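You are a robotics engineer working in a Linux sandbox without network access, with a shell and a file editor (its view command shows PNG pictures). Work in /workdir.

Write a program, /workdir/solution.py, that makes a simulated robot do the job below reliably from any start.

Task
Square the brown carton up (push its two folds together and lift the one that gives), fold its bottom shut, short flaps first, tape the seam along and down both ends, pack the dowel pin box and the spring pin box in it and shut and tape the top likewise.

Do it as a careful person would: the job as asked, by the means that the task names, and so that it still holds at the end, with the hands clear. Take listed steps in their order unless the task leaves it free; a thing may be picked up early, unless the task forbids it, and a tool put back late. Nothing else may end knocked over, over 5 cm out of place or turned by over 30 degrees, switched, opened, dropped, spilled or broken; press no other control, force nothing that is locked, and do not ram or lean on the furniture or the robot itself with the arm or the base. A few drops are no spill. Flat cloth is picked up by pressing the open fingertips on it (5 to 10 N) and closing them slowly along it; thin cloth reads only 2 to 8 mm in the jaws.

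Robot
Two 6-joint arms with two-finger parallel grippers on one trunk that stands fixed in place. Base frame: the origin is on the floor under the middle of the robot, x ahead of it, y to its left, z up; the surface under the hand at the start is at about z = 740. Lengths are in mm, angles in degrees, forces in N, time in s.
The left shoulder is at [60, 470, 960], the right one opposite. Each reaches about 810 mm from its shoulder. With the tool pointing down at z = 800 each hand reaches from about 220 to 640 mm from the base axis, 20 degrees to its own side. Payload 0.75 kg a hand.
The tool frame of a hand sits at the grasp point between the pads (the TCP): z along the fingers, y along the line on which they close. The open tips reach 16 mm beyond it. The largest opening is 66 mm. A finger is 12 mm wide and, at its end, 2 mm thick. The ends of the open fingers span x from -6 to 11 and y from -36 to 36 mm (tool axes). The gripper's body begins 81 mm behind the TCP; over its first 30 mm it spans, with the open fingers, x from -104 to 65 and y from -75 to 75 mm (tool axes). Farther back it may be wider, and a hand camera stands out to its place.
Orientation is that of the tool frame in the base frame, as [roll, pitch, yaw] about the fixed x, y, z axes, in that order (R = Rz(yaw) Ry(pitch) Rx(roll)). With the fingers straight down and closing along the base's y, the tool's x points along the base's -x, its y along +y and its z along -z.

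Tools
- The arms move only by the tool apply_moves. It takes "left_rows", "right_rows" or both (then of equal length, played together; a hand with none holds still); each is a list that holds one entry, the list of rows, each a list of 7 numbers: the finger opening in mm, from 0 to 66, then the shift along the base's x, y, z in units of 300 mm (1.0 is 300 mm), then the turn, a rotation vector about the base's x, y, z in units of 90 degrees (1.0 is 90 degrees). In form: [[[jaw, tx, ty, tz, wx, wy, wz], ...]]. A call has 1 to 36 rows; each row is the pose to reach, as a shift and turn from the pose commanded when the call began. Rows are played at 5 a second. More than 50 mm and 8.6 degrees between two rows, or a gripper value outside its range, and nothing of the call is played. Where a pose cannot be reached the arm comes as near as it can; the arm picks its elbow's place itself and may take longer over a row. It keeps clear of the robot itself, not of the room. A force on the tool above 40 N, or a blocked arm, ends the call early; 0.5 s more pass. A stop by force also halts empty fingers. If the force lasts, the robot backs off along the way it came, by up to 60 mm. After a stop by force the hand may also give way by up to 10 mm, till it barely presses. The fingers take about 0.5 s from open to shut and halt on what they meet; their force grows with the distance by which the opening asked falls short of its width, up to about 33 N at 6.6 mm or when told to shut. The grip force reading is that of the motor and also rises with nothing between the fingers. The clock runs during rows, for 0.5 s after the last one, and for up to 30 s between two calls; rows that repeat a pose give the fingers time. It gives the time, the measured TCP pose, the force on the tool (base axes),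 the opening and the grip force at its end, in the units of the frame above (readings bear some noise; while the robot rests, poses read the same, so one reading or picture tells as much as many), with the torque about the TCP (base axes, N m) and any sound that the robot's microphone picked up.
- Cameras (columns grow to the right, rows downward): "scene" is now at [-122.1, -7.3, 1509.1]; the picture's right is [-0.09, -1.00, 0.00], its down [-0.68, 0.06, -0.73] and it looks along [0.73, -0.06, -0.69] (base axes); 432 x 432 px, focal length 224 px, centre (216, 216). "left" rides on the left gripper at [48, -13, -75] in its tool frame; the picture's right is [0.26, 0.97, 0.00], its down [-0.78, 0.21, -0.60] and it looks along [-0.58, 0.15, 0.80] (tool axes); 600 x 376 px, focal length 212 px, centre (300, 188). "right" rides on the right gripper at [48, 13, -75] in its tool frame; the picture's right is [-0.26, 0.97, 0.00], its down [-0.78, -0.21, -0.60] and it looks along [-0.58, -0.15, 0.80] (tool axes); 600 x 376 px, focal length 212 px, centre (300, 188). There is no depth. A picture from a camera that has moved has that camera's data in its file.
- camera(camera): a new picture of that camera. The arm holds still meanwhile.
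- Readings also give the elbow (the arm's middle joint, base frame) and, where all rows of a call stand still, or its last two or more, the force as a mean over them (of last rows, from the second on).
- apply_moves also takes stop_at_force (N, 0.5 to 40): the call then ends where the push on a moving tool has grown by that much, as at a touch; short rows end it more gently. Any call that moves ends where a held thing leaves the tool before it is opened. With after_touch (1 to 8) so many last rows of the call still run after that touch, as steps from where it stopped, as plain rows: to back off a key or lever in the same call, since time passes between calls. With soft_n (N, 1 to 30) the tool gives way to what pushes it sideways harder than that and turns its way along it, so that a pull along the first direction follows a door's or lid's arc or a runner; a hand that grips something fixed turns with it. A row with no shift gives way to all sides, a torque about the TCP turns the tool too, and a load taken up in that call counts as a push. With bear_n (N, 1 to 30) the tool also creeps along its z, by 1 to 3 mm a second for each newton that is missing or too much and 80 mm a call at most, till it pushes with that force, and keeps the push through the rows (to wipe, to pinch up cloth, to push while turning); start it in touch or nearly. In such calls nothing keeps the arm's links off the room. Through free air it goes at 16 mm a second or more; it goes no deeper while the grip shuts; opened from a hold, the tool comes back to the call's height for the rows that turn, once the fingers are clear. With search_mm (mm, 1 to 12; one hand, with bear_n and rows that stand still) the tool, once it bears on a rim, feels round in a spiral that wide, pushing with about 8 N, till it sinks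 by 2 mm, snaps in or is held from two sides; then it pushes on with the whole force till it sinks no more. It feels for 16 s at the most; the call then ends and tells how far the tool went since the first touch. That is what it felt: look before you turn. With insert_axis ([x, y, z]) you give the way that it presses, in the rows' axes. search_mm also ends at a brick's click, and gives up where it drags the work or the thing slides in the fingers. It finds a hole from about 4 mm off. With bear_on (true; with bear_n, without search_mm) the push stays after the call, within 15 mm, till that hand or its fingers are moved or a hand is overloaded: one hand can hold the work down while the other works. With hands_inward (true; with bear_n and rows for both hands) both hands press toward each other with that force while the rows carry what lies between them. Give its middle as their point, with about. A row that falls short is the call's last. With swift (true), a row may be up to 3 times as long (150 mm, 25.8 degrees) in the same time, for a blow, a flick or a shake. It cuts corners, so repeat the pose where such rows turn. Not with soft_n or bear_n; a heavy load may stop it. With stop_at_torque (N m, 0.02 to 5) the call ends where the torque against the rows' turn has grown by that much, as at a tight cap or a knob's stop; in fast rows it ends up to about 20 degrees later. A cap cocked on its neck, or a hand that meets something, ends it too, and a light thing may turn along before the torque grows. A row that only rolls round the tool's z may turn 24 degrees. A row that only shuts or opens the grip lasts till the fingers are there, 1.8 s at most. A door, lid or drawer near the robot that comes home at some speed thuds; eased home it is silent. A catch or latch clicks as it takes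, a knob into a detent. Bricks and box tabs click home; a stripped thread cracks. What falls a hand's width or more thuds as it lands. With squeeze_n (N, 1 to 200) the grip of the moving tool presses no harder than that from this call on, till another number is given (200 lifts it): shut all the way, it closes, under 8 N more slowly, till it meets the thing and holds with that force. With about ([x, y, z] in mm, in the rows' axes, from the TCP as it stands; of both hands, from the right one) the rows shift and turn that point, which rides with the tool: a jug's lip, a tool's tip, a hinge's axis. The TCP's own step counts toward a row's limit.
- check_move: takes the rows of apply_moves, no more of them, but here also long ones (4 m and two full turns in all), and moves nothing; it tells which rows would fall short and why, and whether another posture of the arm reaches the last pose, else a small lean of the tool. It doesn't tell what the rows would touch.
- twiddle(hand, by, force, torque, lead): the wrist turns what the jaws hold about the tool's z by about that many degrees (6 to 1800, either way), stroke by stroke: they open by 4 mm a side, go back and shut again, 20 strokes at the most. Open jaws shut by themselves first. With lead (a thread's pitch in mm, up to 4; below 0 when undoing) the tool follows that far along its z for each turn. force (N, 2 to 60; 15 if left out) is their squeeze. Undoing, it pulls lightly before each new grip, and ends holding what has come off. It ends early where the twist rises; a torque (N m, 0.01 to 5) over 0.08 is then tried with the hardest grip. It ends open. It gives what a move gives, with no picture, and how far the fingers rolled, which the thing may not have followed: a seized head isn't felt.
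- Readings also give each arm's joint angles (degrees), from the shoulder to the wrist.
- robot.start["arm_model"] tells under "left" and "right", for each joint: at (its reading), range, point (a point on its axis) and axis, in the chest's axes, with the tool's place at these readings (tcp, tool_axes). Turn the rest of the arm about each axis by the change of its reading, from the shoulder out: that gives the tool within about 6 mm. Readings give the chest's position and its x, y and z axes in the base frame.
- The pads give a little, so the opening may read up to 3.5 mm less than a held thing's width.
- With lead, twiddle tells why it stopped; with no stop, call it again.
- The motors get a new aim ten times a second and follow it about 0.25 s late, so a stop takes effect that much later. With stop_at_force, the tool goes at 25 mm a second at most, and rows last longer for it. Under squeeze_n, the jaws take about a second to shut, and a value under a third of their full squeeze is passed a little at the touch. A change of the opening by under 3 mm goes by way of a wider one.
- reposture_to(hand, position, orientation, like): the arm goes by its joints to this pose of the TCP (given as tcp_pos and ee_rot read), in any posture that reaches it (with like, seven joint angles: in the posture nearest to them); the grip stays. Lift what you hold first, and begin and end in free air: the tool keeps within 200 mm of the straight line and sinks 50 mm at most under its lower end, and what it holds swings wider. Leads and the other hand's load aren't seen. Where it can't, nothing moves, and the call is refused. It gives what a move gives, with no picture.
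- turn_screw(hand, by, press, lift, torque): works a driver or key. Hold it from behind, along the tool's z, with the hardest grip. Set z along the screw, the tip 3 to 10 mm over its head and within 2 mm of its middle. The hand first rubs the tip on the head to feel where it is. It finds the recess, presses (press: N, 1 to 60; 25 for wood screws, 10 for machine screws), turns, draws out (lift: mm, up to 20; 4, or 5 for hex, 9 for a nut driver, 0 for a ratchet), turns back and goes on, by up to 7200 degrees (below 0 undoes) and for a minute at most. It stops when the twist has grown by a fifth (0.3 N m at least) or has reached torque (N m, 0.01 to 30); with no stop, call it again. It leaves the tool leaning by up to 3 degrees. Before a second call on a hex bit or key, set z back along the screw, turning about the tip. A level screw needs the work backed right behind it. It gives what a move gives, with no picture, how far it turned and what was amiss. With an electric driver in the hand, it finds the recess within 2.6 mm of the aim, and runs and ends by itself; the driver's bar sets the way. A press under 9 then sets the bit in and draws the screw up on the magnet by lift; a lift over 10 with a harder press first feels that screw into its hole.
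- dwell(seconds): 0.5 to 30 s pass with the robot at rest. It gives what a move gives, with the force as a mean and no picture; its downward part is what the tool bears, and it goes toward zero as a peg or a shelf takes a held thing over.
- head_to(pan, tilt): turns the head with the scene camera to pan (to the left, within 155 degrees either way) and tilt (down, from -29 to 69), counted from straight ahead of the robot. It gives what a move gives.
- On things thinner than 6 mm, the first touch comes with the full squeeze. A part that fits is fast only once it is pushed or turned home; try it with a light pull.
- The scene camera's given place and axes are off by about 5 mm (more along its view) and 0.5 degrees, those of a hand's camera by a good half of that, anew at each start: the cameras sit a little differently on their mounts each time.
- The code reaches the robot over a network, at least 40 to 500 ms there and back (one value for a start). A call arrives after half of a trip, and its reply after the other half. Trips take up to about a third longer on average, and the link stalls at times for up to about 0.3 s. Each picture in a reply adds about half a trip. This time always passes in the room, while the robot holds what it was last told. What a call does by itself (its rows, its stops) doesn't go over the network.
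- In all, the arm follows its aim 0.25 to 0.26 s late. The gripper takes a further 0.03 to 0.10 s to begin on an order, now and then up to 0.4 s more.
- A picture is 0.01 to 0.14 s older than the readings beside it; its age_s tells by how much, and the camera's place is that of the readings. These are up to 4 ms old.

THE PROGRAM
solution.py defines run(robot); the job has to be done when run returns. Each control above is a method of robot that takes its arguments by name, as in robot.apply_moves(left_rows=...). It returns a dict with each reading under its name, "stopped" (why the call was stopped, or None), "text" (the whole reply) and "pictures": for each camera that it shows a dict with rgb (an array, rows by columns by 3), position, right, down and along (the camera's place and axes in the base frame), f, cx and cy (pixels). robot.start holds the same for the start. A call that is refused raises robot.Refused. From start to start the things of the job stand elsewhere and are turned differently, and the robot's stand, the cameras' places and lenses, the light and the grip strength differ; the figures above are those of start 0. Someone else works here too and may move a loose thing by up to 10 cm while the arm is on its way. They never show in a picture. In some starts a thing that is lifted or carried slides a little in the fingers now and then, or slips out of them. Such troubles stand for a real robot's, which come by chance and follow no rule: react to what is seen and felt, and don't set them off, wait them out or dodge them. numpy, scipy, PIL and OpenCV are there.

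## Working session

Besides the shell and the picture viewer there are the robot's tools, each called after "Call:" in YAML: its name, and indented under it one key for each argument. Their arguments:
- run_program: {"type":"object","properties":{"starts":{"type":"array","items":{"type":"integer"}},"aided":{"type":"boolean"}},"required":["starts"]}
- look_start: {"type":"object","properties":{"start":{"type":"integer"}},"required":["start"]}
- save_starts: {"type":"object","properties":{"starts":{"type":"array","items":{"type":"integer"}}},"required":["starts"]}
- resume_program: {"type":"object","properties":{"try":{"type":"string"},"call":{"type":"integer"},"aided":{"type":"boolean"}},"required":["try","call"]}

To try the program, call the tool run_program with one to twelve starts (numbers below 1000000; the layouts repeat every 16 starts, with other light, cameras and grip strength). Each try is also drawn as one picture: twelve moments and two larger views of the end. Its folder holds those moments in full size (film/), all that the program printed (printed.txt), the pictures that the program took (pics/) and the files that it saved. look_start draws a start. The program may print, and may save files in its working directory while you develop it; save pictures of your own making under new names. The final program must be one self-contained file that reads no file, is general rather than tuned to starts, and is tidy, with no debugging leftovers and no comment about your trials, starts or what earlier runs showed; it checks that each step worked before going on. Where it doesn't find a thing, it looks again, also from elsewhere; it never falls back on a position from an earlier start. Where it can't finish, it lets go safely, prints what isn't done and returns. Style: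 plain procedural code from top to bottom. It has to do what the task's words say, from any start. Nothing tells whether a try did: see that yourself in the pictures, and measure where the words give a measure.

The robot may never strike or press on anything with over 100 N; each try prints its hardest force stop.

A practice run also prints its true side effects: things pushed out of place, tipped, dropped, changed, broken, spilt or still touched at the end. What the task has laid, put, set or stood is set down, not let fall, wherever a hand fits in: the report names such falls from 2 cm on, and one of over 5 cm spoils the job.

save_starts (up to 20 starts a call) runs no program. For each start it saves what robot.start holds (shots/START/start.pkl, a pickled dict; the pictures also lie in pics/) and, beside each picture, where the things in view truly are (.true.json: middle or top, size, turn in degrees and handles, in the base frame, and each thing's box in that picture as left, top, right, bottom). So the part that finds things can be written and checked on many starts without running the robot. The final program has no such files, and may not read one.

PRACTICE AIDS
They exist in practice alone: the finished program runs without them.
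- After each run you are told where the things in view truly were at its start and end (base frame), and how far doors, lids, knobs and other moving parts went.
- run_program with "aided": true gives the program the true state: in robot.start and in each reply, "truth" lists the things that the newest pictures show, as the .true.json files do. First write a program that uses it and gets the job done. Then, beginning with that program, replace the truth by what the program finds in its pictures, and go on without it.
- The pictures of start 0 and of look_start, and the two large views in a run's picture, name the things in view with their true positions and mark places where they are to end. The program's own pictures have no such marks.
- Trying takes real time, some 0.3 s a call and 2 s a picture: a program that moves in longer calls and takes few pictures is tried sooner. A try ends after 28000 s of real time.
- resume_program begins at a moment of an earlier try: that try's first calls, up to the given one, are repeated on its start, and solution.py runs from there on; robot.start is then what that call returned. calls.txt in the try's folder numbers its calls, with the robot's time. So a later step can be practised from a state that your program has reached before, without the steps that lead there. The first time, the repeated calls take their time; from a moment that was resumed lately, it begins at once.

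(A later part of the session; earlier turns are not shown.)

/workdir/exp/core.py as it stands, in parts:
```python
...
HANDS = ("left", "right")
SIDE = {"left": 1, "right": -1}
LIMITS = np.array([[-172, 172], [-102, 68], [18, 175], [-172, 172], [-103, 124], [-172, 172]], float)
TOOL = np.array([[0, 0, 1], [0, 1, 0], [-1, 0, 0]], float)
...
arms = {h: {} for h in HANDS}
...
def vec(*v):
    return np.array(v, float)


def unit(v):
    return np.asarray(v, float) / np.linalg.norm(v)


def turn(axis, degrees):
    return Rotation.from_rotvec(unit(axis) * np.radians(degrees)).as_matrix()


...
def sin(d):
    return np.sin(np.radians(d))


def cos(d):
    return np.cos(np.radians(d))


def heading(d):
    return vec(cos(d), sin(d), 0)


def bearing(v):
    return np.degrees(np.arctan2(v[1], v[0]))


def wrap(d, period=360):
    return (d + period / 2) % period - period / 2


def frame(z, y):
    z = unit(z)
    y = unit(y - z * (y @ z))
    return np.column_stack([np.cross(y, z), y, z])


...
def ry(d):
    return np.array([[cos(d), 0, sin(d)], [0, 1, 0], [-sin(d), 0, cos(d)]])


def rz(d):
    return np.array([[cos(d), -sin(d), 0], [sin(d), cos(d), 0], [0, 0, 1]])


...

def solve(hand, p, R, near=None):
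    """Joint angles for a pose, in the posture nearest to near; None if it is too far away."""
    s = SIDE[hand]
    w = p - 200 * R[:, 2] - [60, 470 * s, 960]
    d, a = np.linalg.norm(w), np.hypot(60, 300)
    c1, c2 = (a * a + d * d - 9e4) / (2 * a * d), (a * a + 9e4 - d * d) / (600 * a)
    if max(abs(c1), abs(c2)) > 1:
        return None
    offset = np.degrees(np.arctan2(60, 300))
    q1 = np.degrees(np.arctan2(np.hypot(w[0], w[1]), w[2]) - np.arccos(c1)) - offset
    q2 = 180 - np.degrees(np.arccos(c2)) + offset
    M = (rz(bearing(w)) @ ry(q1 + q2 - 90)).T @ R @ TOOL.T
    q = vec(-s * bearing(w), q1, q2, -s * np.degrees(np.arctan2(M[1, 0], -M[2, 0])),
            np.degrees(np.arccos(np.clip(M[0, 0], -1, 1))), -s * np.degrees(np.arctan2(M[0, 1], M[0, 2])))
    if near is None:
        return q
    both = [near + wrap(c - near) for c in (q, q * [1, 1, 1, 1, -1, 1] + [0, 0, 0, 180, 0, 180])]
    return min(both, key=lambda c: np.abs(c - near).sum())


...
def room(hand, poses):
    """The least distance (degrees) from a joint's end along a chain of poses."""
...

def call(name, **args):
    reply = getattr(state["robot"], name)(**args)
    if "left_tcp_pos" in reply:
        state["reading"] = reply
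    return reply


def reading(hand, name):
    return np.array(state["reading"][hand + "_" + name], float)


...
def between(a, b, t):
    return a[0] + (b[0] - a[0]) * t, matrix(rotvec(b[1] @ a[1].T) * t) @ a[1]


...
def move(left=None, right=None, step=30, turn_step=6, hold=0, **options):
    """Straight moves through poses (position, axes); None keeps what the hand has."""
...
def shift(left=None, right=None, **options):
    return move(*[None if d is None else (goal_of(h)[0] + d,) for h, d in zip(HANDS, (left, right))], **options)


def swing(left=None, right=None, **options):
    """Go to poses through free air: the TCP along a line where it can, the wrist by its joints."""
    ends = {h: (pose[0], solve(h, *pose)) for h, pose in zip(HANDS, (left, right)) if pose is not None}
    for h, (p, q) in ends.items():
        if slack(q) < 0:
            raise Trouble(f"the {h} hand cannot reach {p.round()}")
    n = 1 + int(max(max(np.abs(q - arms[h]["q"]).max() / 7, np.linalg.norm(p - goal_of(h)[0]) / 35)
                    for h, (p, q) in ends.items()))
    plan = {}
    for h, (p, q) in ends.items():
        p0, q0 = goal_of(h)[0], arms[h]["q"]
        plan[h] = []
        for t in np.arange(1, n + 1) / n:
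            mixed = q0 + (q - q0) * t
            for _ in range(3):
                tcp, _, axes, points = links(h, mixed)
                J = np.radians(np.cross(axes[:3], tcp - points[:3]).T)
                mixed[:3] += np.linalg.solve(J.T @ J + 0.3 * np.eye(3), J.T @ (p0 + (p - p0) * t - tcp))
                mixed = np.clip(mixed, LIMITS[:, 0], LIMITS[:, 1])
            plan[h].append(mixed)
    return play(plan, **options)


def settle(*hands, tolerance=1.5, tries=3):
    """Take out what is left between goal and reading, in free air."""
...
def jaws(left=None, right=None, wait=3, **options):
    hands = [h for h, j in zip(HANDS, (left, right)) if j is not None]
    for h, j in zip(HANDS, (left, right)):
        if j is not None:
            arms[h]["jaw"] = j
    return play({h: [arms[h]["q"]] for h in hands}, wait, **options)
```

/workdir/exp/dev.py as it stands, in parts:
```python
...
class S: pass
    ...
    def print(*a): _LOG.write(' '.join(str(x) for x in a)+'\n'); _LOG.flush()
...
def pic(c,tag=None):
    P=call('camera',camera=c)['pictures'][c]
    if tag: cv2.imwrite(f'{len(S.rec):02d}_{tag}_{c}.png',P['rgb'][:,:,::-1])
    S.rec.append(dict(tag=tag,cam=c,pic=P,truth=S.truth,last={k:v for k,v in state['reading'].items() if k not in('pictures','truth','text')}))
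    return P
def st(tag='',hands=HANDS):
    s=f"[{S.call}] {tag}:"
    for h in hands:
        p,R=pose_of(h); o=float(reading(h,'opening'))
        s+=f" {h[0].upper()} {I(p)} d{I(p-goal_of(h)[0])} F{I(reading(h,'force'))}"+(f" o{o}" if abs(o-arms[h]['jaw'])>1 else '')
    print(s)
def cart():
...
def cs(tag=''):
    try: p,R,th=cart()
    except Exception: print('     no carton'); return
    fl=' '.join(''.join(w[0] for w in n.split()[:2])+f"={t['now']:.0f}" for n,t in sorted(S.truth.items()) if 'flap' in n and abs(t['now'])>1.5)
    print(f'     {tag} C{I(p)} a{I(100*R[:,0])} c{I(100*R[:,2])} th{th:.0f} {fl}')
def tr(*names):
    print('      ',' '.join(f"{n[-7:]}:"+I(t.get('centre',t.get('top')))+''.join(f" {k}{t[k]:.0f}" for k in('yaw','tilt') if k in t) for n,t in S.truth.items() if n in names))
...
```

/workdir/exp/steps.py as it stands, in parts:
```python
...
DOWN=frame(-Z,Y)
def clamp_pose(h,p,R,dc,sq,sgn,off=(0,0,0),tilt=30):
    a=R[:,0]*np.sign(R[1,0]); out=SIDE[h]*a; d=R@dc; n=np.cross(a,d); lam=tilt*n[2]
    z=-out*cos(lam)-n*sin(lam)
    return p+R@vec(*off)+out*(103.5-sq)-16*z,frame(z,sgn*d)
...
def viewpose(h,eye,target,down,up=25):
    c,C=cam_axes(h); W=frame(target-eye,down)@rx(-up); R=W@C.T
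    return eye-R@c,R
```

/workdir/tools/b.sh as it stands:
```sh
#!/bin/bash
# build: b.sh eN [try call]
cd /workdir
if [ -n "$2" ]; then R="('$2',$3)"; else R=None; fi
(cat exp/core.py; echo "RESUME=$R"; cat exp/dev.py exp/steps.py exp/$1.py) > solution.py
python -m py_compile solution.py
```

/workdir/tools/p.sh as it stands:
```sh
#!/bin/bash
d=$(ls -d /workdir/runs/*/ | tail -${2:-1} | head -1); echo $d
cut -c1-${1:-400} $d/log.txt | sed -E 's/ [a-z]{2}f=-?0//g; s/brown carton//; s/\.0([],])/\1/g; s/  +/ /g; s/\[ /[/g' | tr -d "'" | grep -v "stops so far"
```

View /workdir/view/a.png

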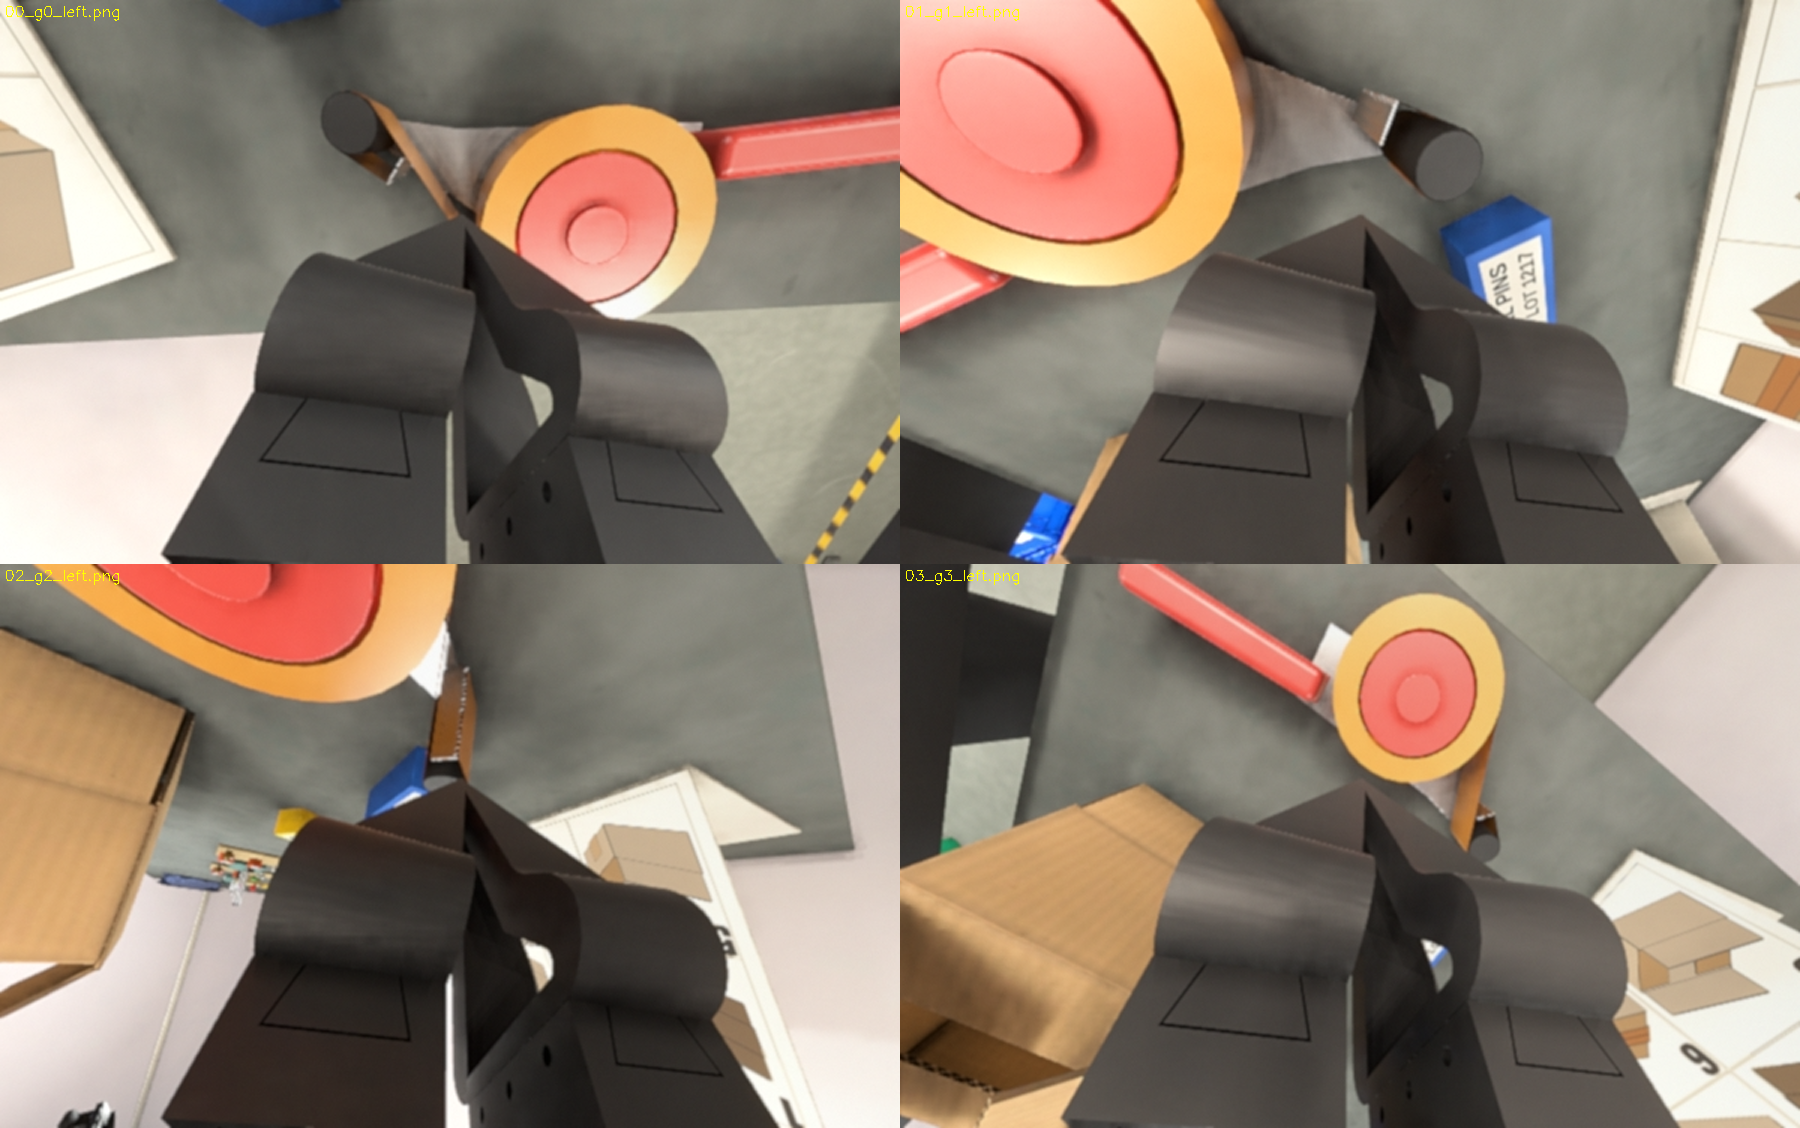

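```bash
cd /workdir; cat > tools/rect.py <<'E'
import pickle,numpy as np,cv2,sys
def rect(P,o,u,v,ru,rv,s=4):
    U,Vv=np.meshgrid(np.arange(ru[0],ru[1],1/s),np.arange(rv[1],rv[0],-1/s))
    W=np.array(o,float)+U[...,None]*np.array(u,float)+Vv[...,None]*np.array(v,float)-P['position']
    z=W@np.array(P['along']); x=P['cx']+P['f']*(W@np.array(P['right']))/z; y=P['cy']+P['f']*(W@np.array(P['down']))/z
    x[z<=1]=-9
    im=cv2.remap(np.ascontiguousarray(P['rgb'][:,:,::-1]),(x-.5).astype('f4'),(y-.5).astype('f4'),cv2.INTER_CUBIC)
    for a in range(int(np.ceil(ru[0]/20))*20,ru[1],20):
        X=int((a-ru[0])*s); cv2.line(im,(X,0),(X,8),(0,255,255)); cv2.putText(im,str(a),(X-10,20),0,.4,(0,255,255))
        for b in range(int(np.ceil(rv[0]/20))*20,rv[1],20):
            Y=int((rv[1]-b)*s); cv2.circle(im,(X,Y),1,(0,255,255),-1); cv2.putText(im,str(b),(0,Y+4),0,.4,(0,255,255))
    return im
E
python - <<'E'
import sys; sys.path.insert(0,'tools')
from rect import *
R=pickle.load(open('runs/031_start0/rec.pkl','rb'))
c,s=np.cos(np.radians(1)),np.sin(np.radians(1))
a=[rect(R[i]['pic'],(323,219,z),(c,s,0),(-s,c,0),(-70,260),(-60,110),3) for i,z in((0,796),(3,796),(1,796),(0,742))]
cv2.imwrite('view/a.png',np.vstack([np.hstack(a[:2]),np.hstack(a[2:])]))
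E
```

```text
(no output)
```

View /workdir/view/a.png

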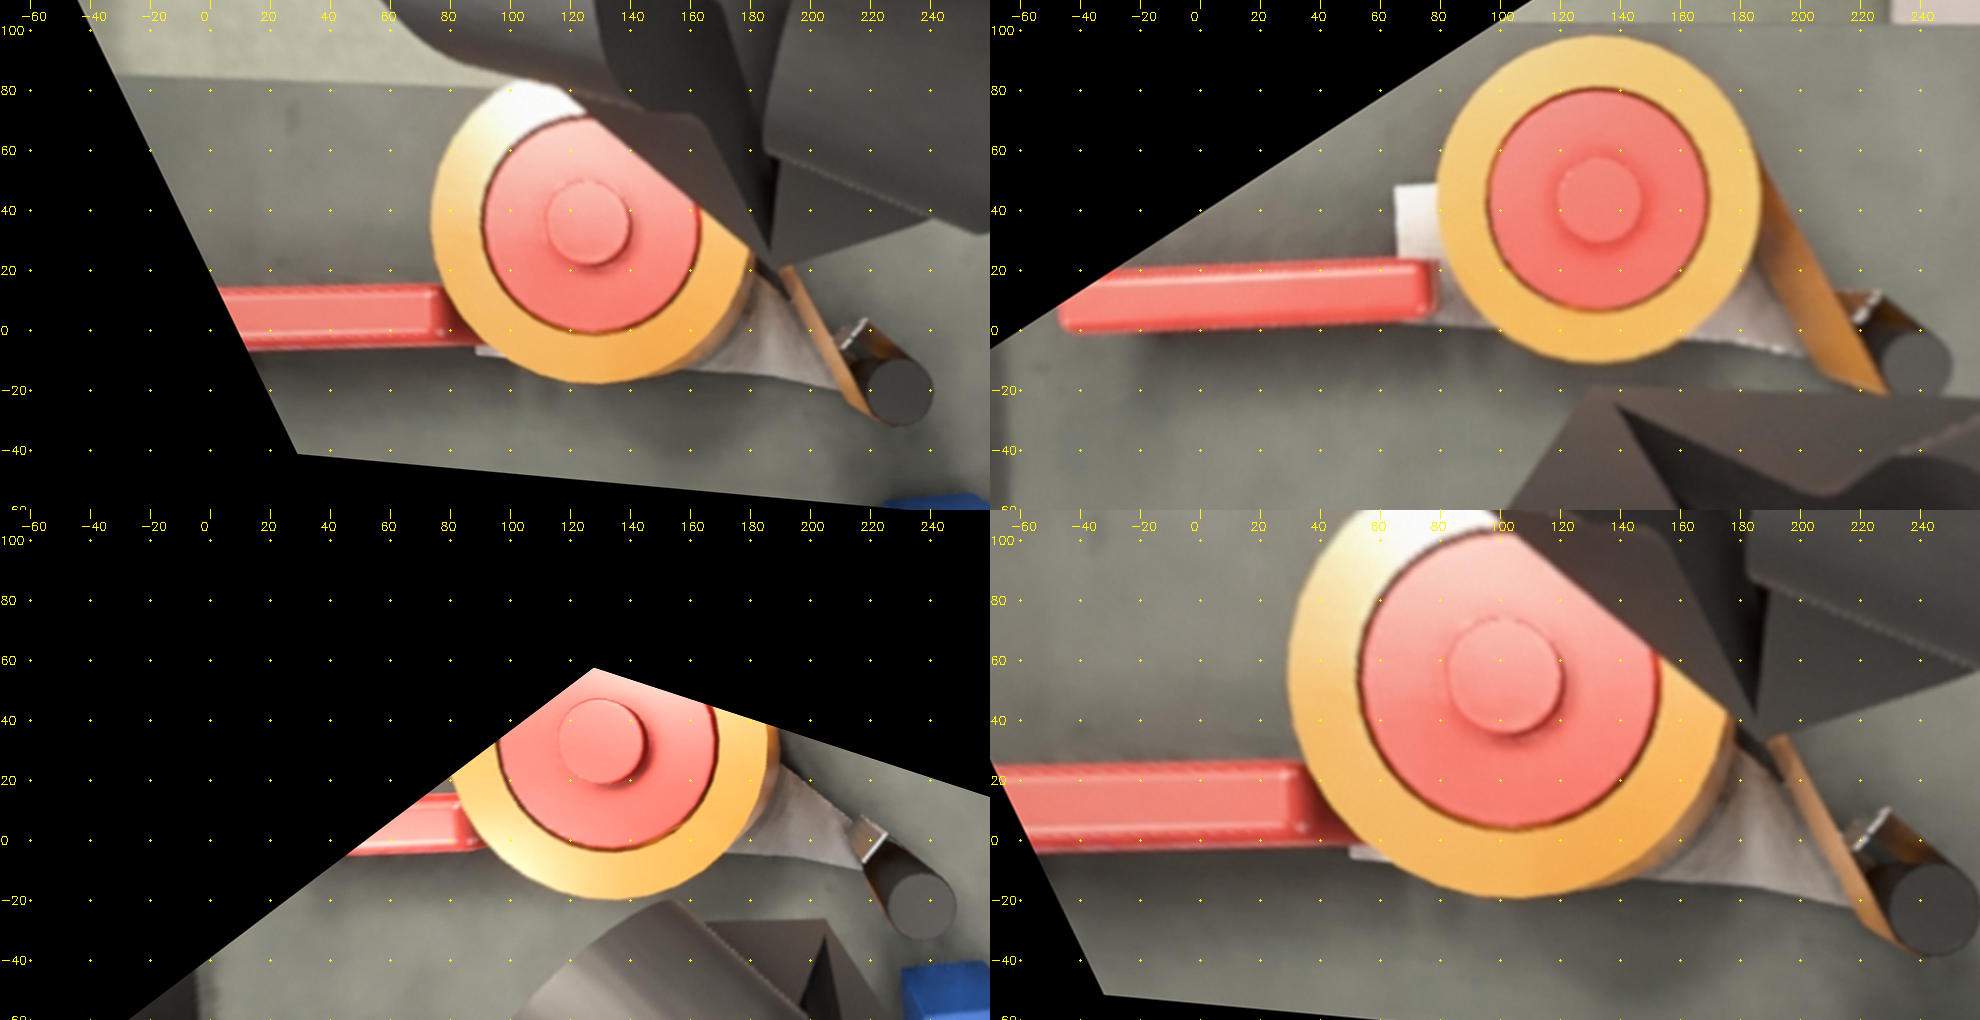

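```bash
cd /workdir
cat > tools/t1.py <<'E'
exec(open('/workdir/exp/core.py').read())
def gunR(t,al):
    gx=-(cos(al)*t+sin(al)*Z); gy=-sin(al)*t+cos(al)*Z
    return np.column_stack([gx,gy,np.cross(gx,gy)])
def path(c,top,psi,be,gp=42):
    t=heading(psi); Tg=frame(vec(sin(be),0,-cos(be)),Y); ro=vec(233,-26,0)-vec(gp,0,-7); out=[]
    for s,z,al in ((-140,-45,100),(-115,-45,95),(-115,10,90),(0,10,70),(115,10,40),(115,-55,35),(125,-65,70)):
        G=gunR(t,al); out.append((vec(c[0],c[1],top+z)+s*t-G@ro,G@Tg))
    return out
for be in (0,15,30,45):
  print('beta',be)
  for psi in (20,30,40,50,60,70,80,90):
    s=f'{psi:3d} '
    for c in ((350,-120),(350,-60),(350,0),(350,60),(320,-120),(320,-60),(320,0)):
        r=[]
        for top in (915,848):
            P=path(c,top,psi,be); d=max(np.linalg.norm(p-200*R[:,2]-[60,470,960]) for p,R in P)
            r.append((room('left',P),d))
        s+=f' | {min(x[0] for x in r):4.0f} {max(x[1] for x in r):4.0f}'
    print(s)
E
python tools/t1.py
```

```text
beta 0
 20  |  -84  568 |  -79  536 |  -79  509 |  -81  488 |  -76  545 |  -74  511 |  -75  483
 30  |  -60  531 |  -61  483 |  -65  457 |  -70  436 |  -53  531 |  -56  472 |  -61  430
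 40  |  -32  578 |  -40  519 |  -48  460 |  -57  401 |  -25  578 |  -34  519 |  -44  460
 50  |  -99  625 |  -16  566 |  -28  507 |  -41  448 |  -99  625 |  -12  566 |  -23  507
 60  |  -99  673 |  -99  613 |   -7  554 |  -20  495 |  -99  672 |  -99  613 |   -3  554
 70  |  -99  718 |  -99  659 |    4  600 |   -0  540 |  -99  717 |  -99  658 |    4  598
 80  |  -99  761 |  -99  702 |  -99  642 |   10  584 |  -99  759 |  -99  699 |  -99  640
 90  |  -99  800 |  -99  741 |  -99  682 |  -99  624 |  -99  797 |  -99  738 |  -99  679
beta 15
 20  |   -1  604 |    2  574 |  -97  550 |  -98  531 |    8  579 |    6  549 |    4  523
 30  |    3  552 |    6  517 |   12  494 |   11  477 |   -0  552 |    3  494 |    8  467
 40  |    3  599 |  -68  541 |  -73  483 |  -78  426 |    5  599 |  -63  541 |  -69  483
 50  |  -99  646 |   12  588 |  -55  530 |  -65  472 |  -99  646 |  -40  588 |  -51  530
 60  |  -99  693 |  -99  634 |  -33  576 |  -48  518 |  -99  692 |  -99  634 |  -28  575
 70  |  -99  737 |  -99  679 |  -99  620 |  -25  562 |  -99  736 |  -99  677 |  -99  619
 80  |  -99  779 |  -99  720 |  -99  662 |   -2  604 |  -99  777 |  -99  718 |  -99  660
 90  |  -99  817 |  -99  759 |  -99  701 |  -99  643 |  -99  814 |  -99  755 |  -99  697
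beta 30
 20  |  -99  649 |  -99  621 |  -81  598 |  -75  580 |  -99  624 |  -76  595 |  -70  571
 30  |  -62  589 |  -76  562 |  -68  541 |  -76  525 |  -67  587 |  -81  536 |  -71  514
 40  |  -99  632 |  -85  575 |  -67  519 |  -75  469 |  -99  632 |  -92  575 |  -69  519
 50  |  -99  677 |  -99  620 |  -73  563 | -109  507 |  -99  677 |  -99  619 |    4  563
 60  |  -99  721 |  -99  664 |  -99  607 |    3  550 |  -99  720 |  -99  663 |   -2  605
 70  |  -99  763 |  -99  706 |  -99  648 |   -9  592 |  -99  761 |  -99  704 |  -99  646
 80  |  -99  802 |  -99  745 |  -99  687 |  -99  631 |  -99  800 |  -99  742 |  -99  684
 90  |  -99  838 |  -99  780 |  -99  723 |  -99  667 |  -99  834 |  -99  776 |  -99  719
beta 45
 20  |  -99  699 |  -99  672 |  -99  649 |  -99  630 |  -99  674 |  -99  646 |  -99  622
 30  |  -99  638 |  -99  612 |  -56  592 |  -64  577 |  -99  630 |  -47  587 |  -57  565
 40  |  -99  673 |  -99  617 |  -56  562 |  -61  520 |  -99  672 |  -99  616 |  -61  561
 50  |  -99  715 |  -99  659 |  -66  603 |  -68  548 |  -99  714 |  -99  657 |  -70  602
 60  |  -99  756 |  -99  699 |  -99  643 |  -76  588 |  -99  754 |  -99  697 |  -99  641
 70  |  -99  794 |  -99  737 |  -99  681 |  -99  625 |  -99  791 |  -99  734 |  -99  678
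 80  |  -99  829 |  -99  772 |  -99  716 |  -99  661 |  -99  825 |  -99  768 |  -99  712
 90  |  -99  860 |  -99  804 |  -99  748 |  -99  692 |  -99  855 |  -99  798 |  -99  742
```

```bash
cd /workdir; python - <<'E'
import re
s=open('exp/core.py').read()
old=s[s.index('def solve('):s.index('def call(')]
new='''def solve(hand, p, R, near=None, flip=False):
    """Joint angles for a pose, in the posture nearest to near; None if it is too far away."""
    s = SIDE[hand]
    w = p - 200 * R[:, 2] - [60, 470 * s, 960]
    d, a = np.linalg.norm(w), np.hypot(60, 300)
    c1, c2 = (a * a + d * d - 9e4) / (2 * a * d), (a * a + 9e4 - d * d) / (600 * a)
    if max(abs(c1), abs(c2)) > 1:
        return None
    offset = np.degrees(np.arctan2(60, 300))
    q1 = np.degrees(np.arctan2(np.hypot(w[0], w[1]), w[2]) - np.arccos(c1)) - offset
    q2 = 180 - np.degrees(np.arccos(c2)) + offset
    M = (rz(bearing(w)) @ ry(q1 + q2 - 90)).T @ R @ TOOL.T
    q = vec(-s * bearing(w), q1, q2, -s * np.degrees(np.arctan2(M[1, 0], -M[2, 0])),
            np.degrees(np.arccos(np.clip(M[0, 0], -1, 1))), -s * np.degrees(np.arctan2(M[0, 1], M[0, 2])))
    both = [q, wrap(q * [1, 1, 1, 1, -1, 1] + [0, 0, 0, 180, 0, 180])]
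    if near is None:
        return both[flip]
    return min((near + wrap(c - near) for c in both), key=lambda c: np.abs(c - near).sum())


def slack(q):
    return -99 if q is None else np.minimum(q - LIMITS[:, 0], LIMITS[:, 1] - q).min()


def room(hand, poses, flip=False):
    """The least distance (degrees) from a joint's end or a straight wrist along a chain of poses."""
    q, least = None, 99
    for pose in poses:
        q = solve(hand, pose[0], pose[1], q, flip)
        least = min(least, slack(q))
        if q is None:
            break
        least = min(least, (-q[4] if flip else q[4]) - 5)
    return least


'''
s=s.replace(old,new)
s=s.replace('''def swing(left=None, right=None, **options):''','''def swing(left=None, right=None, flip=False, **options):''')
s=s.replace('''(pose[0], solve(h, *pose)) for h''','''(pose[0], solve(h, *pose, flip=flip)) for h''')
open('exp/core.py','w').write(s)
E
cat > tools/t1.py <<'E'
exec(open('/workdir/exp/core.py').read())
np.set_printoptions(precision=0,suppress=True,linewidth=200)
def gunR(t,al):
    gx=-(cos(al)*t+sin(al)*Z); gy=-sin(al)*t+cos(al)*Z
    return np.column_stack([gx,gy,np.cross(gx,gy)])
def path(c,top,psi,be,gp=42,sg=1):
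    t=heading(psi); Tg=frame(vec(sin(be),0,-cos(be)),sg*Y); ro=vec(233,-26,0)-vec(gp,0,-7); out=[]
    for s,z,al in ((-140,-45,100),(-115,-45,95),(-115,10,90),(0,10,70),(115,10,40),(115,-55,35),(125,-65,70)):
        G=gunR(t,al); out.append((vec(c[0],c[1],top+z)+s*t-G@ro,G@Tg))
    return [between(a,b,k) for a,b in zip(out,out[1:]) for k in (0,.33,.66,1)]
if __name__=='__main__':
 for be in (0,15,30):
  print('beta',be)
  for psi in (10,20,30,40,50,60,70):
    s=f'{psi:3d} '
    for c in ((350,-120),(350,-60),(350,0),(350,60),(320,-120),(320,-60),(320,0)):
        best=(-999,)
        for sg in (1,-1):
          for flip in (0,1):
            PP=[path(c,top,psi,be,42,sg) for top in (915,848)]
            best=max(best,(min(room('left',P,flip) for P in PP),sg,flip))
        d=max(np.linalg.norm(p-200*R[:,2]-[60,470,960]) for P in PP for p,R in P)
        s+=f' | {best[0]:4.0f} {"+-"[best[1]<0]}{best[2]} {d:4.0f}'
    print(s)
E
python tools/t1.py
```

```text
beta 0
 10  |  -99 +0  622 |   -1 -1  590 |    7 -1  562 |   12 -1  540 |   -5 -1  598 |    7 -1  564 |   13 -1  535
 20  |    6 -1  568 |   13 -1  536 |   18 -1  509 |   21 -1  488 |   12 -1  545 |   18 -1  511 |   22 -1  483
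 30  |   13 -1  531 |   19 -1  483 |   22 -1  457 |   25 -1  436 |   15 -1  531 |   20 -1  472 |   23 -1  430
 40  |   11 -1  578 |   21 -1  519 |   23 -1  460 |   25 -1  401 |   11 -1  578 |   24 -1  519 |   25 -1  460
 50  |  -99 +1  625 |   14 -1  566 |   27 -1  507 |   28 -1  448 |  -99 +1  625 |   14 -1  566 |   27 -1  507
 60  |  -99 +1  673 |  -99 +1  613 |   17 -1  554 |   29 -1  495 |  -99 +1  672 |  -99 +1  613 |   17 -1  554
 70  |  -99 +1  718 |  -99 +1  659 |    4 -1  600 |   20 -1  540 |  -99 +1  717 |  -99 +1  658 |    4 +0  598
beta 15
 10  |  -99 -1  661 |  -99 -1  630 |   -3 -1  604 |    6 -1  583 |  -99 -1  637 |   -3 -1  605 |    2 -1  578
 20  |  -91 -1  604 |  -60 -1  574 |  -65 -1  550 |  -71 -1  531 |  -98 -1  579 |  -59 -1  549 |  -65 -1  523
 30  |  -94 +0  552 |  -53 -1  517 |  -59 -1  494 |  -65 -1  477 |  -46 -1  552 |  -52 -1  494 |   -1 -1  467
 40  |  -41 -1  599 |  -47 -1  541 |  -54 -1  483 |  -60 -1  426 |  -41 -1  599 |  -48 -1  541 |    0 -1  483
 50  |  -99 +1  646 |    4 -1  588 |    5 -1  530 |    5 -1  472 |  -99 +1  646 |    7 -1  588 |    6 -1  530
 60  |  -99 +1  693 |  -99 +1  634 |   11 -1  576 |    9 -1  518 |  -99 +1  692 |  -99 +1  634 |   12 -1  575
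 70  |  -99 +1  737 |  -99 +1  679 |  -99 +1  620 |   14 -1  562 |  -99 +1  736 |  -99 +1  677 |  -99 +1  619
beta 30
 10  |  -99 +1  707 |  -99 +1  678 |  -99 -1  653 |  -99 -1  632 |  -99 +1  683 |  -99 +1  652 |  -99 +1  626
 20  |  -99 +1  649 |  -99 +1  621 |    3 -0  598 |    0 -0  580 |  -99 +1  624 |    7 -0  595 |    5 -0  571
 30  |   11 -0  589 |    9 -0  562 |    6 -0  541 |    3 -0  525 |   13 -0  587 |    7 -0  536 |    5 -0  514
 40  |  -99 +1  632 |    7 -0  575 |    5 -0  519 |    2 -0  469 |  -99 +1  632 |    4 -0  575 |    3 -0  519
 50  |  -99 +1  677 |  -99 +1  620 |  -56 -0  563 |   -1 -0  507 |  -99 +1  677 |  -99 +1  619 |  -56 -0  563
 60  |  -99 +1  721 |  -99 +1  664 |  -99 +1  607 |  -59 -0  550 |  -99 +1  720 |  -99 +1  663 |  -54 +1  605
 70  |  -99 +1  763 |  -99 +1  706 |  -99 +1  648 |  -57 +1  592 |  -99 +1  761 |  -99 +1  704 |  -99 +1  646
```

```bash
cd /workdir; cat > tools/t2.py <<'E'
__name__='x'
exec(open('/workdir/tools/t1.py').read())
for be,psi,sg in ((0,45,-1),(0,45,1),(-10,45,-1),(10,50,-1)):
  for top in (915,848):
    print(be,psi,sg,top); P=path((350,-40),top,psi,be,42,sg); q=None
    for k,(p,R) in enumerate(P):
        q=solve('left',p,R,q,True)
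        if k%4==0 or k==len(P)-1: print('   ',p,q)
E
python tools/t2.py | head -36; python - <<'E'
import pickle
s=pickle.load(open('/workdir/shots/0/start.pkl','rb')); print([ (j['range']) for j in s['arm_model']['left']['joints']] if 'joints' in s['arm_model']['left'] else s['arm_model']['left'])
E
```

```text
0 45 -1 915
    [ 214. -186. 1054.] [ 89.  38.  72.  70. -47. -72.]
    [ 244. -156. 1058.] [ 85.  33.  81.  64. -46. -60.]
    [ 255. -145. 1116.] [ 84.  27.  80.  70. -41. -65.]
    [ 384.  -16. 1113.] [ 62.  12. 104.  36. -30. -12.]
    [ 528.  128. 1068.] [ 32.  15. 109. -23. -36.  69.]
    [536. 136. 991.] [ 30.  25. 112. -21. -48.  69.]
    [ 472.   72. 1038.] [ 43.  16. 113.  -2. -40.  22.]
0 45 -1 848
    [ 214. -186.  987.] [ 89.  44.  75.  63. -51. -61.]
    [ 244. -156.  991.] [ 85.  39.  84.  57. -50. -50.]
    [ 255. -145. 1049.] [ 84.  32.  85.  61. -46. -51.]
    [ 384.  -16. 1046.] [ 62.  18. 109.  27. -40.  -1.]
    [ 528.  128. 1001.] [ 32.  23. 112. -19. -47.  63.]
    [536. 136. 924.] [ 30.  35. 112. -18. -58.  65.]
    [472.  72. 971.] [ 43.  26. 115.  -2. -51.  21.]
0 45 1 915
    [ 214. -186. 1054.] [ 89.  38.  72.  70. -47. 108.]
    [ 244. -156. 1058.] [ 85.  33.  81.  64. -46. 120.]
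    [ 255. -145. 1116.] [ 84.  27.  80.  70. -41. 115.]
    [ 384.  -16. 1113.] [ 62.  12. 104.  36. -30. 168.]
    [ 528.  128. 1068.] [ 32.  15. 109. -23. -36. 249.]
    [536. 136. 991.] [ 30.  25. 112. -21. -48. 249.]
    [ 472.   72. 1038.] [ 43.  16. 113.  -2. -40. 202.]
0 45 1 848
    [ 214. -186.  987.] [ 89.  44.  75.  63. -51. 119.]
    [ 244. -156.  991.] [ 85.  39.  84.  57. -50. 130.]
    [ 255. -145. 1049.] [ 84.  32.  85.  61. -46. 129.]
    [ 384.  -16. 1046.] [ 62.  18. 109.  27. -40. 179.]
    [ 528.  128. 1001.] [ 32.  23. 112. -19. -47. 243.]
    [536. 136. 924.] [ 30.  35. 112. -18. -58. 245.]
    [472.  72. 971.] [ 43.  26. 115.  -2. -51. 201.]
-10 45 -1 915
    [ 214. -186. 1054.] [ 88.  41.  75.  54. -53. -58.]
    [ 244. -156. 1058.] [ 85.  36.  83.  50. -54. -48.]
    [ 255. -145. 1116.] [ 83.  29.  82.  54. -49. -50.]
{'at': [51.22, 13.32, 0.0, 76.71, -0.01, 90.68, 51.1], 'range': [[-175.0, 175.0], [-104.0, 70.0], [0.0, 0.0], [2.0, 178.0], [-175.0, 175.0], [-105.0, 126.0], [-175.0, 175.0]], 'point': [[60.0, 470.0, -48.0], [60.0, 470.0, 0.0], [60.0, 470.0, 0.0], [139.6, 370.9, 278.2], [264.8, 215.0, 278.1], [327.5, 137.1, 278.1], [326.7, 138.1, 173.3]], 'axis': [[0.0, 0.0, -1.0], [0.7796, 0.6263, 0.0], [0.0, 0.0, 0.0], [0.7796, 0.6263, 0.0], [-0.6263, 0.7796, 0.0005], [0.7796, 0.6263, 0.0002], [0.0076, -0.0098, 0.9999]], 'slides': [False, False, False, False, False, False, False], 'tcp': [326.0, 139.0, 78.3], 'tool_axes': [[-1.0, 0.0013, 0.0068], [0.0014, 1.0, 0.0098], [-0.0068, 0.0098, -0.9999]]}
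```

```bash
cd /workdir
cat >> exp/steps.py <<'E'

def best_view(h,eye,tg,up=22):
    d=unit(tg-eye); e=unit(np.cross(d,[0.3,0.2,1]))
    return max((viewpose(h,eye,tg,turn(d,k)@e,up) for k in range(0,360,15)),key=lambda P:min(room(h,[P]),25)+0.3*min(P[0][2]-820,40))
def gunR(t,al):
    gx=-(cos(al)*t+sin(al)*Z); gy=-sin(al)*t+cos(al)*Z
    return np.column_stack([gx,gy,np.cross(gx,gy)])
E
cat > exp/e14.py <<'E'
def main():
    p,R,th=cart(); cs()
    shift(vec(0,100,60),vec(0,-100,60))
    R1=rz(50-bearing(R[:,0]))@R; p1=vec(340,-50,861.5)
    path=[(p,R),(p+8*Z,R)]+[(between((p,R),(p1,R1),t)[0]+8*Z,between((p,R),(p1,R1),t)[1]) for t in np.linspace(0.25,1,4)]+[(p1,R1)]
    dc=Y
    def cp(h,p,R,sq,sg): return clamp_pose(h,p,R,dc,sq,sg,(0,0,-15),45)
    sg={h:max((1,-1),key=lambda s:room(h,[cp(h,*x,6,s) for x in path])) for h in HANDS}
    print(sg,[room(h,[cp(h,*x,6,sg[h]) for x in path]) for h in HANDS])
    o={h:cp(h,p,R,-25,sg[h]) for h in HANDS}
    swing(*[(o[h][0]+140*Z,o[h][1]) for h in HANDS]); jaws(66,66); move(*[o[h] for h in HANDS]); settle(*HANDS); st('beside'); cs()
    move(*[cp(h,p,R,6,sg[h]) for h in HANDS],step=6); st('squeeze'); cs()
    move(*[[cp(h,*x,6,sg[h]) for x in path[1:]] for h in HANDS],step=12,turn_step=4); st('turn'); cs()
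    move(*[cp(h,p1,R1,-30,sg[h]) for h in HANDS],step=8); st('free'); cs()
    shift(200*Z,200*Z)
    swing((vec(360,250,1000),rz(180)@DOWN),(vec(400,-250,1050),DOWN))
    call('head_to',pan=15,tilt=52); cs()
    g=S.truth['red tape gun']; G=rz(g['yaw']-2); H=np.array(g['handles'][0],float)
    Tg=frame(-Z,-Y); pg=vec(50,0,-7); R=G@Tg; p=H+G@pg
    arms['left']['jaw']=50
    move((p+40*Z,R)); settle('left'); move((p,R),step=10); settle('left'); st('at',['left'])
    jaws(0,wait=5); st('grip',['left']); print(reading('left','grip_force')); tr('red tape gun'); pic('left','grip')
    move((p+120*Z,),step=10,hold=3); st('lift',['left']); tr('red tape gun'); print(S.truth.get('red tape gun'))
    pic('scene','lift')
E
tools/b.sh e14 runs/030_start0 109
```

```text
(no output)
```

Call:
resume_program:
  try: "runs/030_start0"
  call: 109
  aided: true

```text
start 0: the program ran to its end; ended at 178 s after 8 calls; force stops 0; side effects: pin carton right is still touched; pin carton left is still touched; picture: runs/032_start0/film.png
truly, at the start (base frame, mm): dowel pin box middle [597.0, 88.0, 757.0], turned 96.0 degrees; brown carton inside top [357.0, -32.0, 813.0], turned -101.0 degrees; spring pin box middle [580.0, -133.0, 757.0], turned 153.0 degrees; brown carton back wall middle [374.0, -177.0, 751.0], turned to 178.0 degrees (shut 90.0, open 0.0); brown carton back top flap middle [459.0, -194.0, 751.0], turned to 0.0 degrees (shut 90.0, open 0.0); brown carton back bottom flap middle [289.0, -161.0, 751.0], turned to 0.0 degrees (shut 90.0, open 0.0); red tape gun middle [415.0, 239.0, 769.0], turned 2.0 degrees; brown carton left bottom flap middle [326.0, 5.0, 748.0], turned to 0.0 degrees (shut 90.0, open 0.0); brown carton left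 wall middle [407.0, -10.0, 748.0], turned to 2.0 degrees (shut 90.0, open 0.0); brown carton front bottom flap middle [316.0, -24.0, 742.0], turned to 0.0 degrees (shut 90.0, open 0.0); brown carton front top flap middle [486.0, -56.0, 742.0], turned to 0.0 degrees (shut 90.0, open 0.0); brown carton left top flap middle [487.0, -26.0, 748.0], turned to 0.0 degrees (shut 90.0, open 0.0)
truly, at the end (base frame, mm): brown carton middle [298.0, -33.0, 861.0], turned -93.0 degrees; dowel pin box middle [597.0, 88.0, 757.0], turned 96.0 degrees; brown carton inside top [370.0, -36.0, 906.0], turned -93.0 degrees; spring pin box middle [586.0, -135.0, 757.0], turned 154.0 degrees; brown carton right wall middle [365.0, -136.0, 861.0], turned to 91.2 degrees (shut 90.0, open 0.0); brown carton left bottom flap middle [374.0, 31.0, 910.0], turned to 87.8 degrees (shut 90.0, open 0.0); brown carton right bottom flap middle [366.0, -101.0, 909.0], turned to 88.7 degrees (shut 90.0, open 0.0); brown carton right top flap middle [365.0, -136.0, 779.0], turned to 0.2 degrees (shut 90.0, open 0.0); brown carton back bottom flap middle [415.0, -35.0, 935.0], turned to 49.4 degrees (shut 90.0, open 0.0); brown carton back wall middle [442.0, -37.0, 861.0], turned to 88.8 degrees (shut 90.0, open 0.0); brown carton front bottom flap middle [325.0, -34.0, 936.0], turned to 48.2 degrees (shut 90.0, open 0.0); brown carton front top flap middle [297.0, -33.0, 775.0], turned to -1.1 degrees (shut 90.0, open 0.0); brown carton back top flap middle [440.0, -37.0, 775.0], turned to 3.1 degrees (shut 90.0, open 0.0); red tape gun middle [416.0, 241.0, 769.0], turned 3.0 degrees; bronze bush middle [502.0, -536.0, 757.0], turned 90.0 degrees
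truly, parts that move: brown carton back wall turns from 90 (shut) to 0 (open) degrees: 178 at the start, 88.8 to 178 on the way, 88.8 at the end; brown carton back top flap turns from 90 (shut) to 0 (open) degrees: 0 at the start, 0 to 3.1 on the way, 3.1 at the end; brown carton back bottom flap turns from 90 (shut) to 0 (open) degrees: 0 at the start, 0 to 50.2 on the way, 49.4 at the end; brown carton left bottom flap turns from 90 (shut) to 0 (open) degrees: 0 at the start, 0 to 87.8 on the way, 87.8 at the end; brown carton left wall turns from 90 (shut) to 0 (open) degrees: 2 at the start, 2 to 2 on the way, 2 at the end; brown carton front bottom flap turns from 90 (shut) to 0 (open) degrees: 0 at the start, 0 to 48.2 on the way, 48.2 at the end; brown carton front top flap turns from 90 (shut) to 0 (open) degrees: 0 at the start, -1.1 to 0.8 on the way, -1.1 at the end; brown carton left top flap turns from 90 (shut) to 0 (open) degrees: 0 at the start, 0 to 0 on the way, 0 at the end
```

```bash
cd /workdir; tools/p.sh
```

```text
/workdir/runs/032_start0/
 C(357,-38,861) a(9,100,0) c(0,0,-100) th89 bb=50 fb=48 lb=88 rb=89
{left: 1, right: 1} [np.float64(20.15895834521514), np.float64(-14.834758211938201)]
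[116] beside: L (369,100,887) d(0,-1,-1) F(-5,2,-4) R (343,-177,887) d(-1,0,0) F(4,2,3)
 C(357,-38,861) a(9,100,0) c(0,0,-100) th89 bb=50 fb=48 lb=88 rb=89
[117] squeeze: L (378,81,887) d(12,10,-1) F(-9,25,7) R (353,-159,883) d(7,-13,-4) F(-9,-23,2)
 C(370,-35,861) a(5,100,0) c(0,0,-100) th91 bb=49 bt=3 fb=48 lb=88 rb=89
Traceback (most recent call last):
 File "solution.py", line 353, in run
 try: main()
 ~~~~^^
 File "solution.py", line 401, in main
 move(*[[cp(h,*x,6,sg[h]) for x in path[1:]] for h in HANDS],step=12,turn_step=4); st(turn); cs()
 ~~~~^^^^^^^^^^^^^^^^^^^^^^^^^^^^^^^^^^^^^^^^^^^^^^^^^^^^^^^^^^^^^^^^^^^^^^^^^^^^
 File "solution.py", line 229, in move
 raise Trouble(f"the {h} hand cannot reach {then[h][0].round()}")
<run_path>.Trouble: the right hand cannot reach [270. -133. 896.]
```

```bash
cd /workdir; sed -i 's/(0,0,-15),45)/(0,0,-25),62)/; s/,6,s)/,3,s)/g; s/,6,sg\[h\])/,3,sg[h])/g' exp/e14.py; tools/b.sh e14 runs/030_start0 109
```

```text
(no output)
```

Call:
resume_program:
  try: "runs/030_start0"
  call: 109
  aided: true

```text
start 0: the program ran to its end; ended at 181 s after 9 calls; force stops 0; side effects: none; picture: runs/033_start0/film.png
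truly, at the start (base frame, mm): dowel pin box middle [597.0, 88.0, 757.0], turned 96.0 degrees; brown carton inside top [357.0, -32.0, 813.0], turned -101.0 degrees; spring pin box middle [580.0, -133.0, 757.0], turned 153.0 degrees; brown carton back wall middle [374.0, -177.0, 751.0], turned to 178.0 degrees (shut 90.0, open 0.0); brown carton back top flap middle [459.0, -194.0, 751.0], turned to 0.0 degrees (shut 90.0, open 0.0); brown carton back bottom flap middle [289.0, -161.0, 751.0], turned to 0.0 degrees (shut 90.0, open 0.0); red tape gun middle [415.0, 239.0, 769.0], turned 2.0 degrees; brown carton left bottom flap middle [326.0, 5.0, 748.0], turned to 0.0 degrees (shut 90.0, open 0.0); brown carton left wall middle [407.0, -10.0, 748.0], turned to 2.0 degrees (shut 90.0, open 0.0); brown carton front bottom flap middle [316.0, -24.0, 742.0], turned to 0.0 degrees (shut 90.0, open 0.0); brown carton front top flap middle [486.0, -56.0, 742.0], turned to 0.0 degrees (shut 90.0, open 0.0); brown carton left top flap middle [487.0, -26.0, 748.0], turned to 0.0 degrees (shut 90.0, open 0.0)
truly, at the end (base frame, mm): brown carton middle [287.0, -5.0, 861.0], turned -128.0 degrees; dowel pin box middle [597.0, 88.0, 757.0], turned 96.0 degrees; brown carton inside top [344.0, -49.0, 906.0], turned -128.0 degrees; spring pin box middle [586.0, -135.0, 757.0], turned 154.0 degrees; brown carton left wall middle [405.0, 31.0, 861.0], turned to 88.9 degrees (shut 90.0, open 0.0); brown carton right wall middle [281.0, -130.0, 861.0], turned to 88.9 degrees (shut 90.0, open 0.0); brown carton left bottom flap middle [383.0, 3.0, 910.0], turned to 87.4 degrees (shut 90.0, open 0.0); brown carton right bottom flap middle [303.0, -102.0, 909.0], turned to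 88.7 degrees (shut 90.0, open 0.0); brown carton right top flap middle [281.0, -130.0, 779.0], turned to 0.2 degrees (shut 90.0, open 0.0); brown carton back bottom flap middle [377.0, -78.0, 935.0], turned to 50.1 degrees (shut 90.0, open 0.0); brown carton front bottom flap middle [308.0, -21.0, 936.0], turned to 47.6 degrees (shut 90.0, open 0.0); brown carton back wall middle [399.0, -95.0, 861.0], turned to 91.1 degrees (shut 90.0, open 0.0); brown carton back top flap middle [399.0, -94.0, 775.0], turned to 0.7 degrees (shut 90.0, open 0.0); brown carton front top flap middle [287.0, -5.0, 775.0], turned to 0.8 degrees (shut 90.0, open 0.0); red tape gun middle [416.0, 241.0, 769.0], turned 3.0 degrees; carton leaflet middle [843.0, 77.0, 873.0], turned -79.0 degrees
truly, parts that move: brown carton back wall turns from 90 (shut) to 0 (open) degrees: 178 at the start, 91 to 178 on the way, 91.1 at the end; brown carton back top flap turns from 90 (shut) to 0 (open) degrees: 0 at the start, 0 to 0.7 on the way, 0.7 at the end; brown carton back bottom flap turns from 90 (shut) to 0 (open) degrees: 0 at the start, 0 to 50.2 on the way, 50.1 at the end; brown carton left bottom flap turns from 90 (shut) to 0 (open) degrees: 0 at the start, 0 to 87.6 on the way, 87.4 at the end; brown carton left wall turns from 90 (shut) to 0 (open) degrees: 2 at the start, 2 to 88.9 on the way, 88.9 at the end; brown carton front bottom flap turns from 90 (shut) to 0 (open) degrees: 0 at the start, 0 to 48.2 on the way, 47.6 at the end; brown carton front top flap turns from 90 (shut) to 0 (open) degrees: 0 at the start, 0 to 0.8 on the way, 0.8 at the end; brown carton left top flap turns from 90 (shut) to 0 (open) degrees: 0 at the start, 0 to 0 on the way, 0 at the end
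```

```bash
cd /workdir; tools/p.sh
```

```text
/workdir/runs/033_start0/
 C(357,-38,861) a(9,100,0) c(0,0,-100) th89 bb=50 fb=48 lb=88 rb=89
{left: 1, right: -1} [np.float64(23.259708345640895), np.float64(20.49469504169943)]
[115] beside: L (368,97,900) d(-1,0,0) F(-9,6,1) R (345,-174,900) d(1,-1,0) F(10,6,-2)
 C(357,-38,861) a(9,100,0) c(0,0,-100) th89 bb=50 fb=48 lb=88 rb=89
[116] squeeze: L (372,77,897) d(6,7,-4) F(-10,19,-1) R (350,-154,898) d(3,-8,-2) F(-10,-18,0)
 C(359,-39,861) a(4,100,0) c(0,0,-100) th89 bb=50 fb=48 lb=87 rb=89
[117] turn: L (422,40,895) d(13,8,-6) F(1,7,2) R (266,-134,903) d(-5,-1,3) F(-2,-3,6)
 C(345,-47,861) a(59,80,0) c(0,0,-100) th89 bb=50 fb=48 lb=87 rb=89
[118] free: L (431,58,892) d(0,0,-9) F(-3,1,0) R (247,-154,906) d(-3,4,5) F(6,8,0)
 C(343,-50,861) a(61,79,0) c(0,0,-100) th89 bb=50 fb=48 lb=87 rb=89
Traceback (most recent call last):
 File "solution.py", line 353, in run
 try: main()
 ~~~~^^
 File "solution.py", line 403, in main
 shift(200*Z,200*Z)
 ~~~~~^^^^^^^^^^^^^
 File "solution.py", line 236, in shift
 return move(*[None if d is None else (goal_of(h)[0] + d,) for h, d in zip(HANDS, (left, right))], **options)
 File "solution.py", line 229, in move
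 raise Trouble(f"the {h} hand cannot reach {then[h][0].round()}")
<run_path>.Trouble: the left hand cannot reach [431. 58. 1101.]
```

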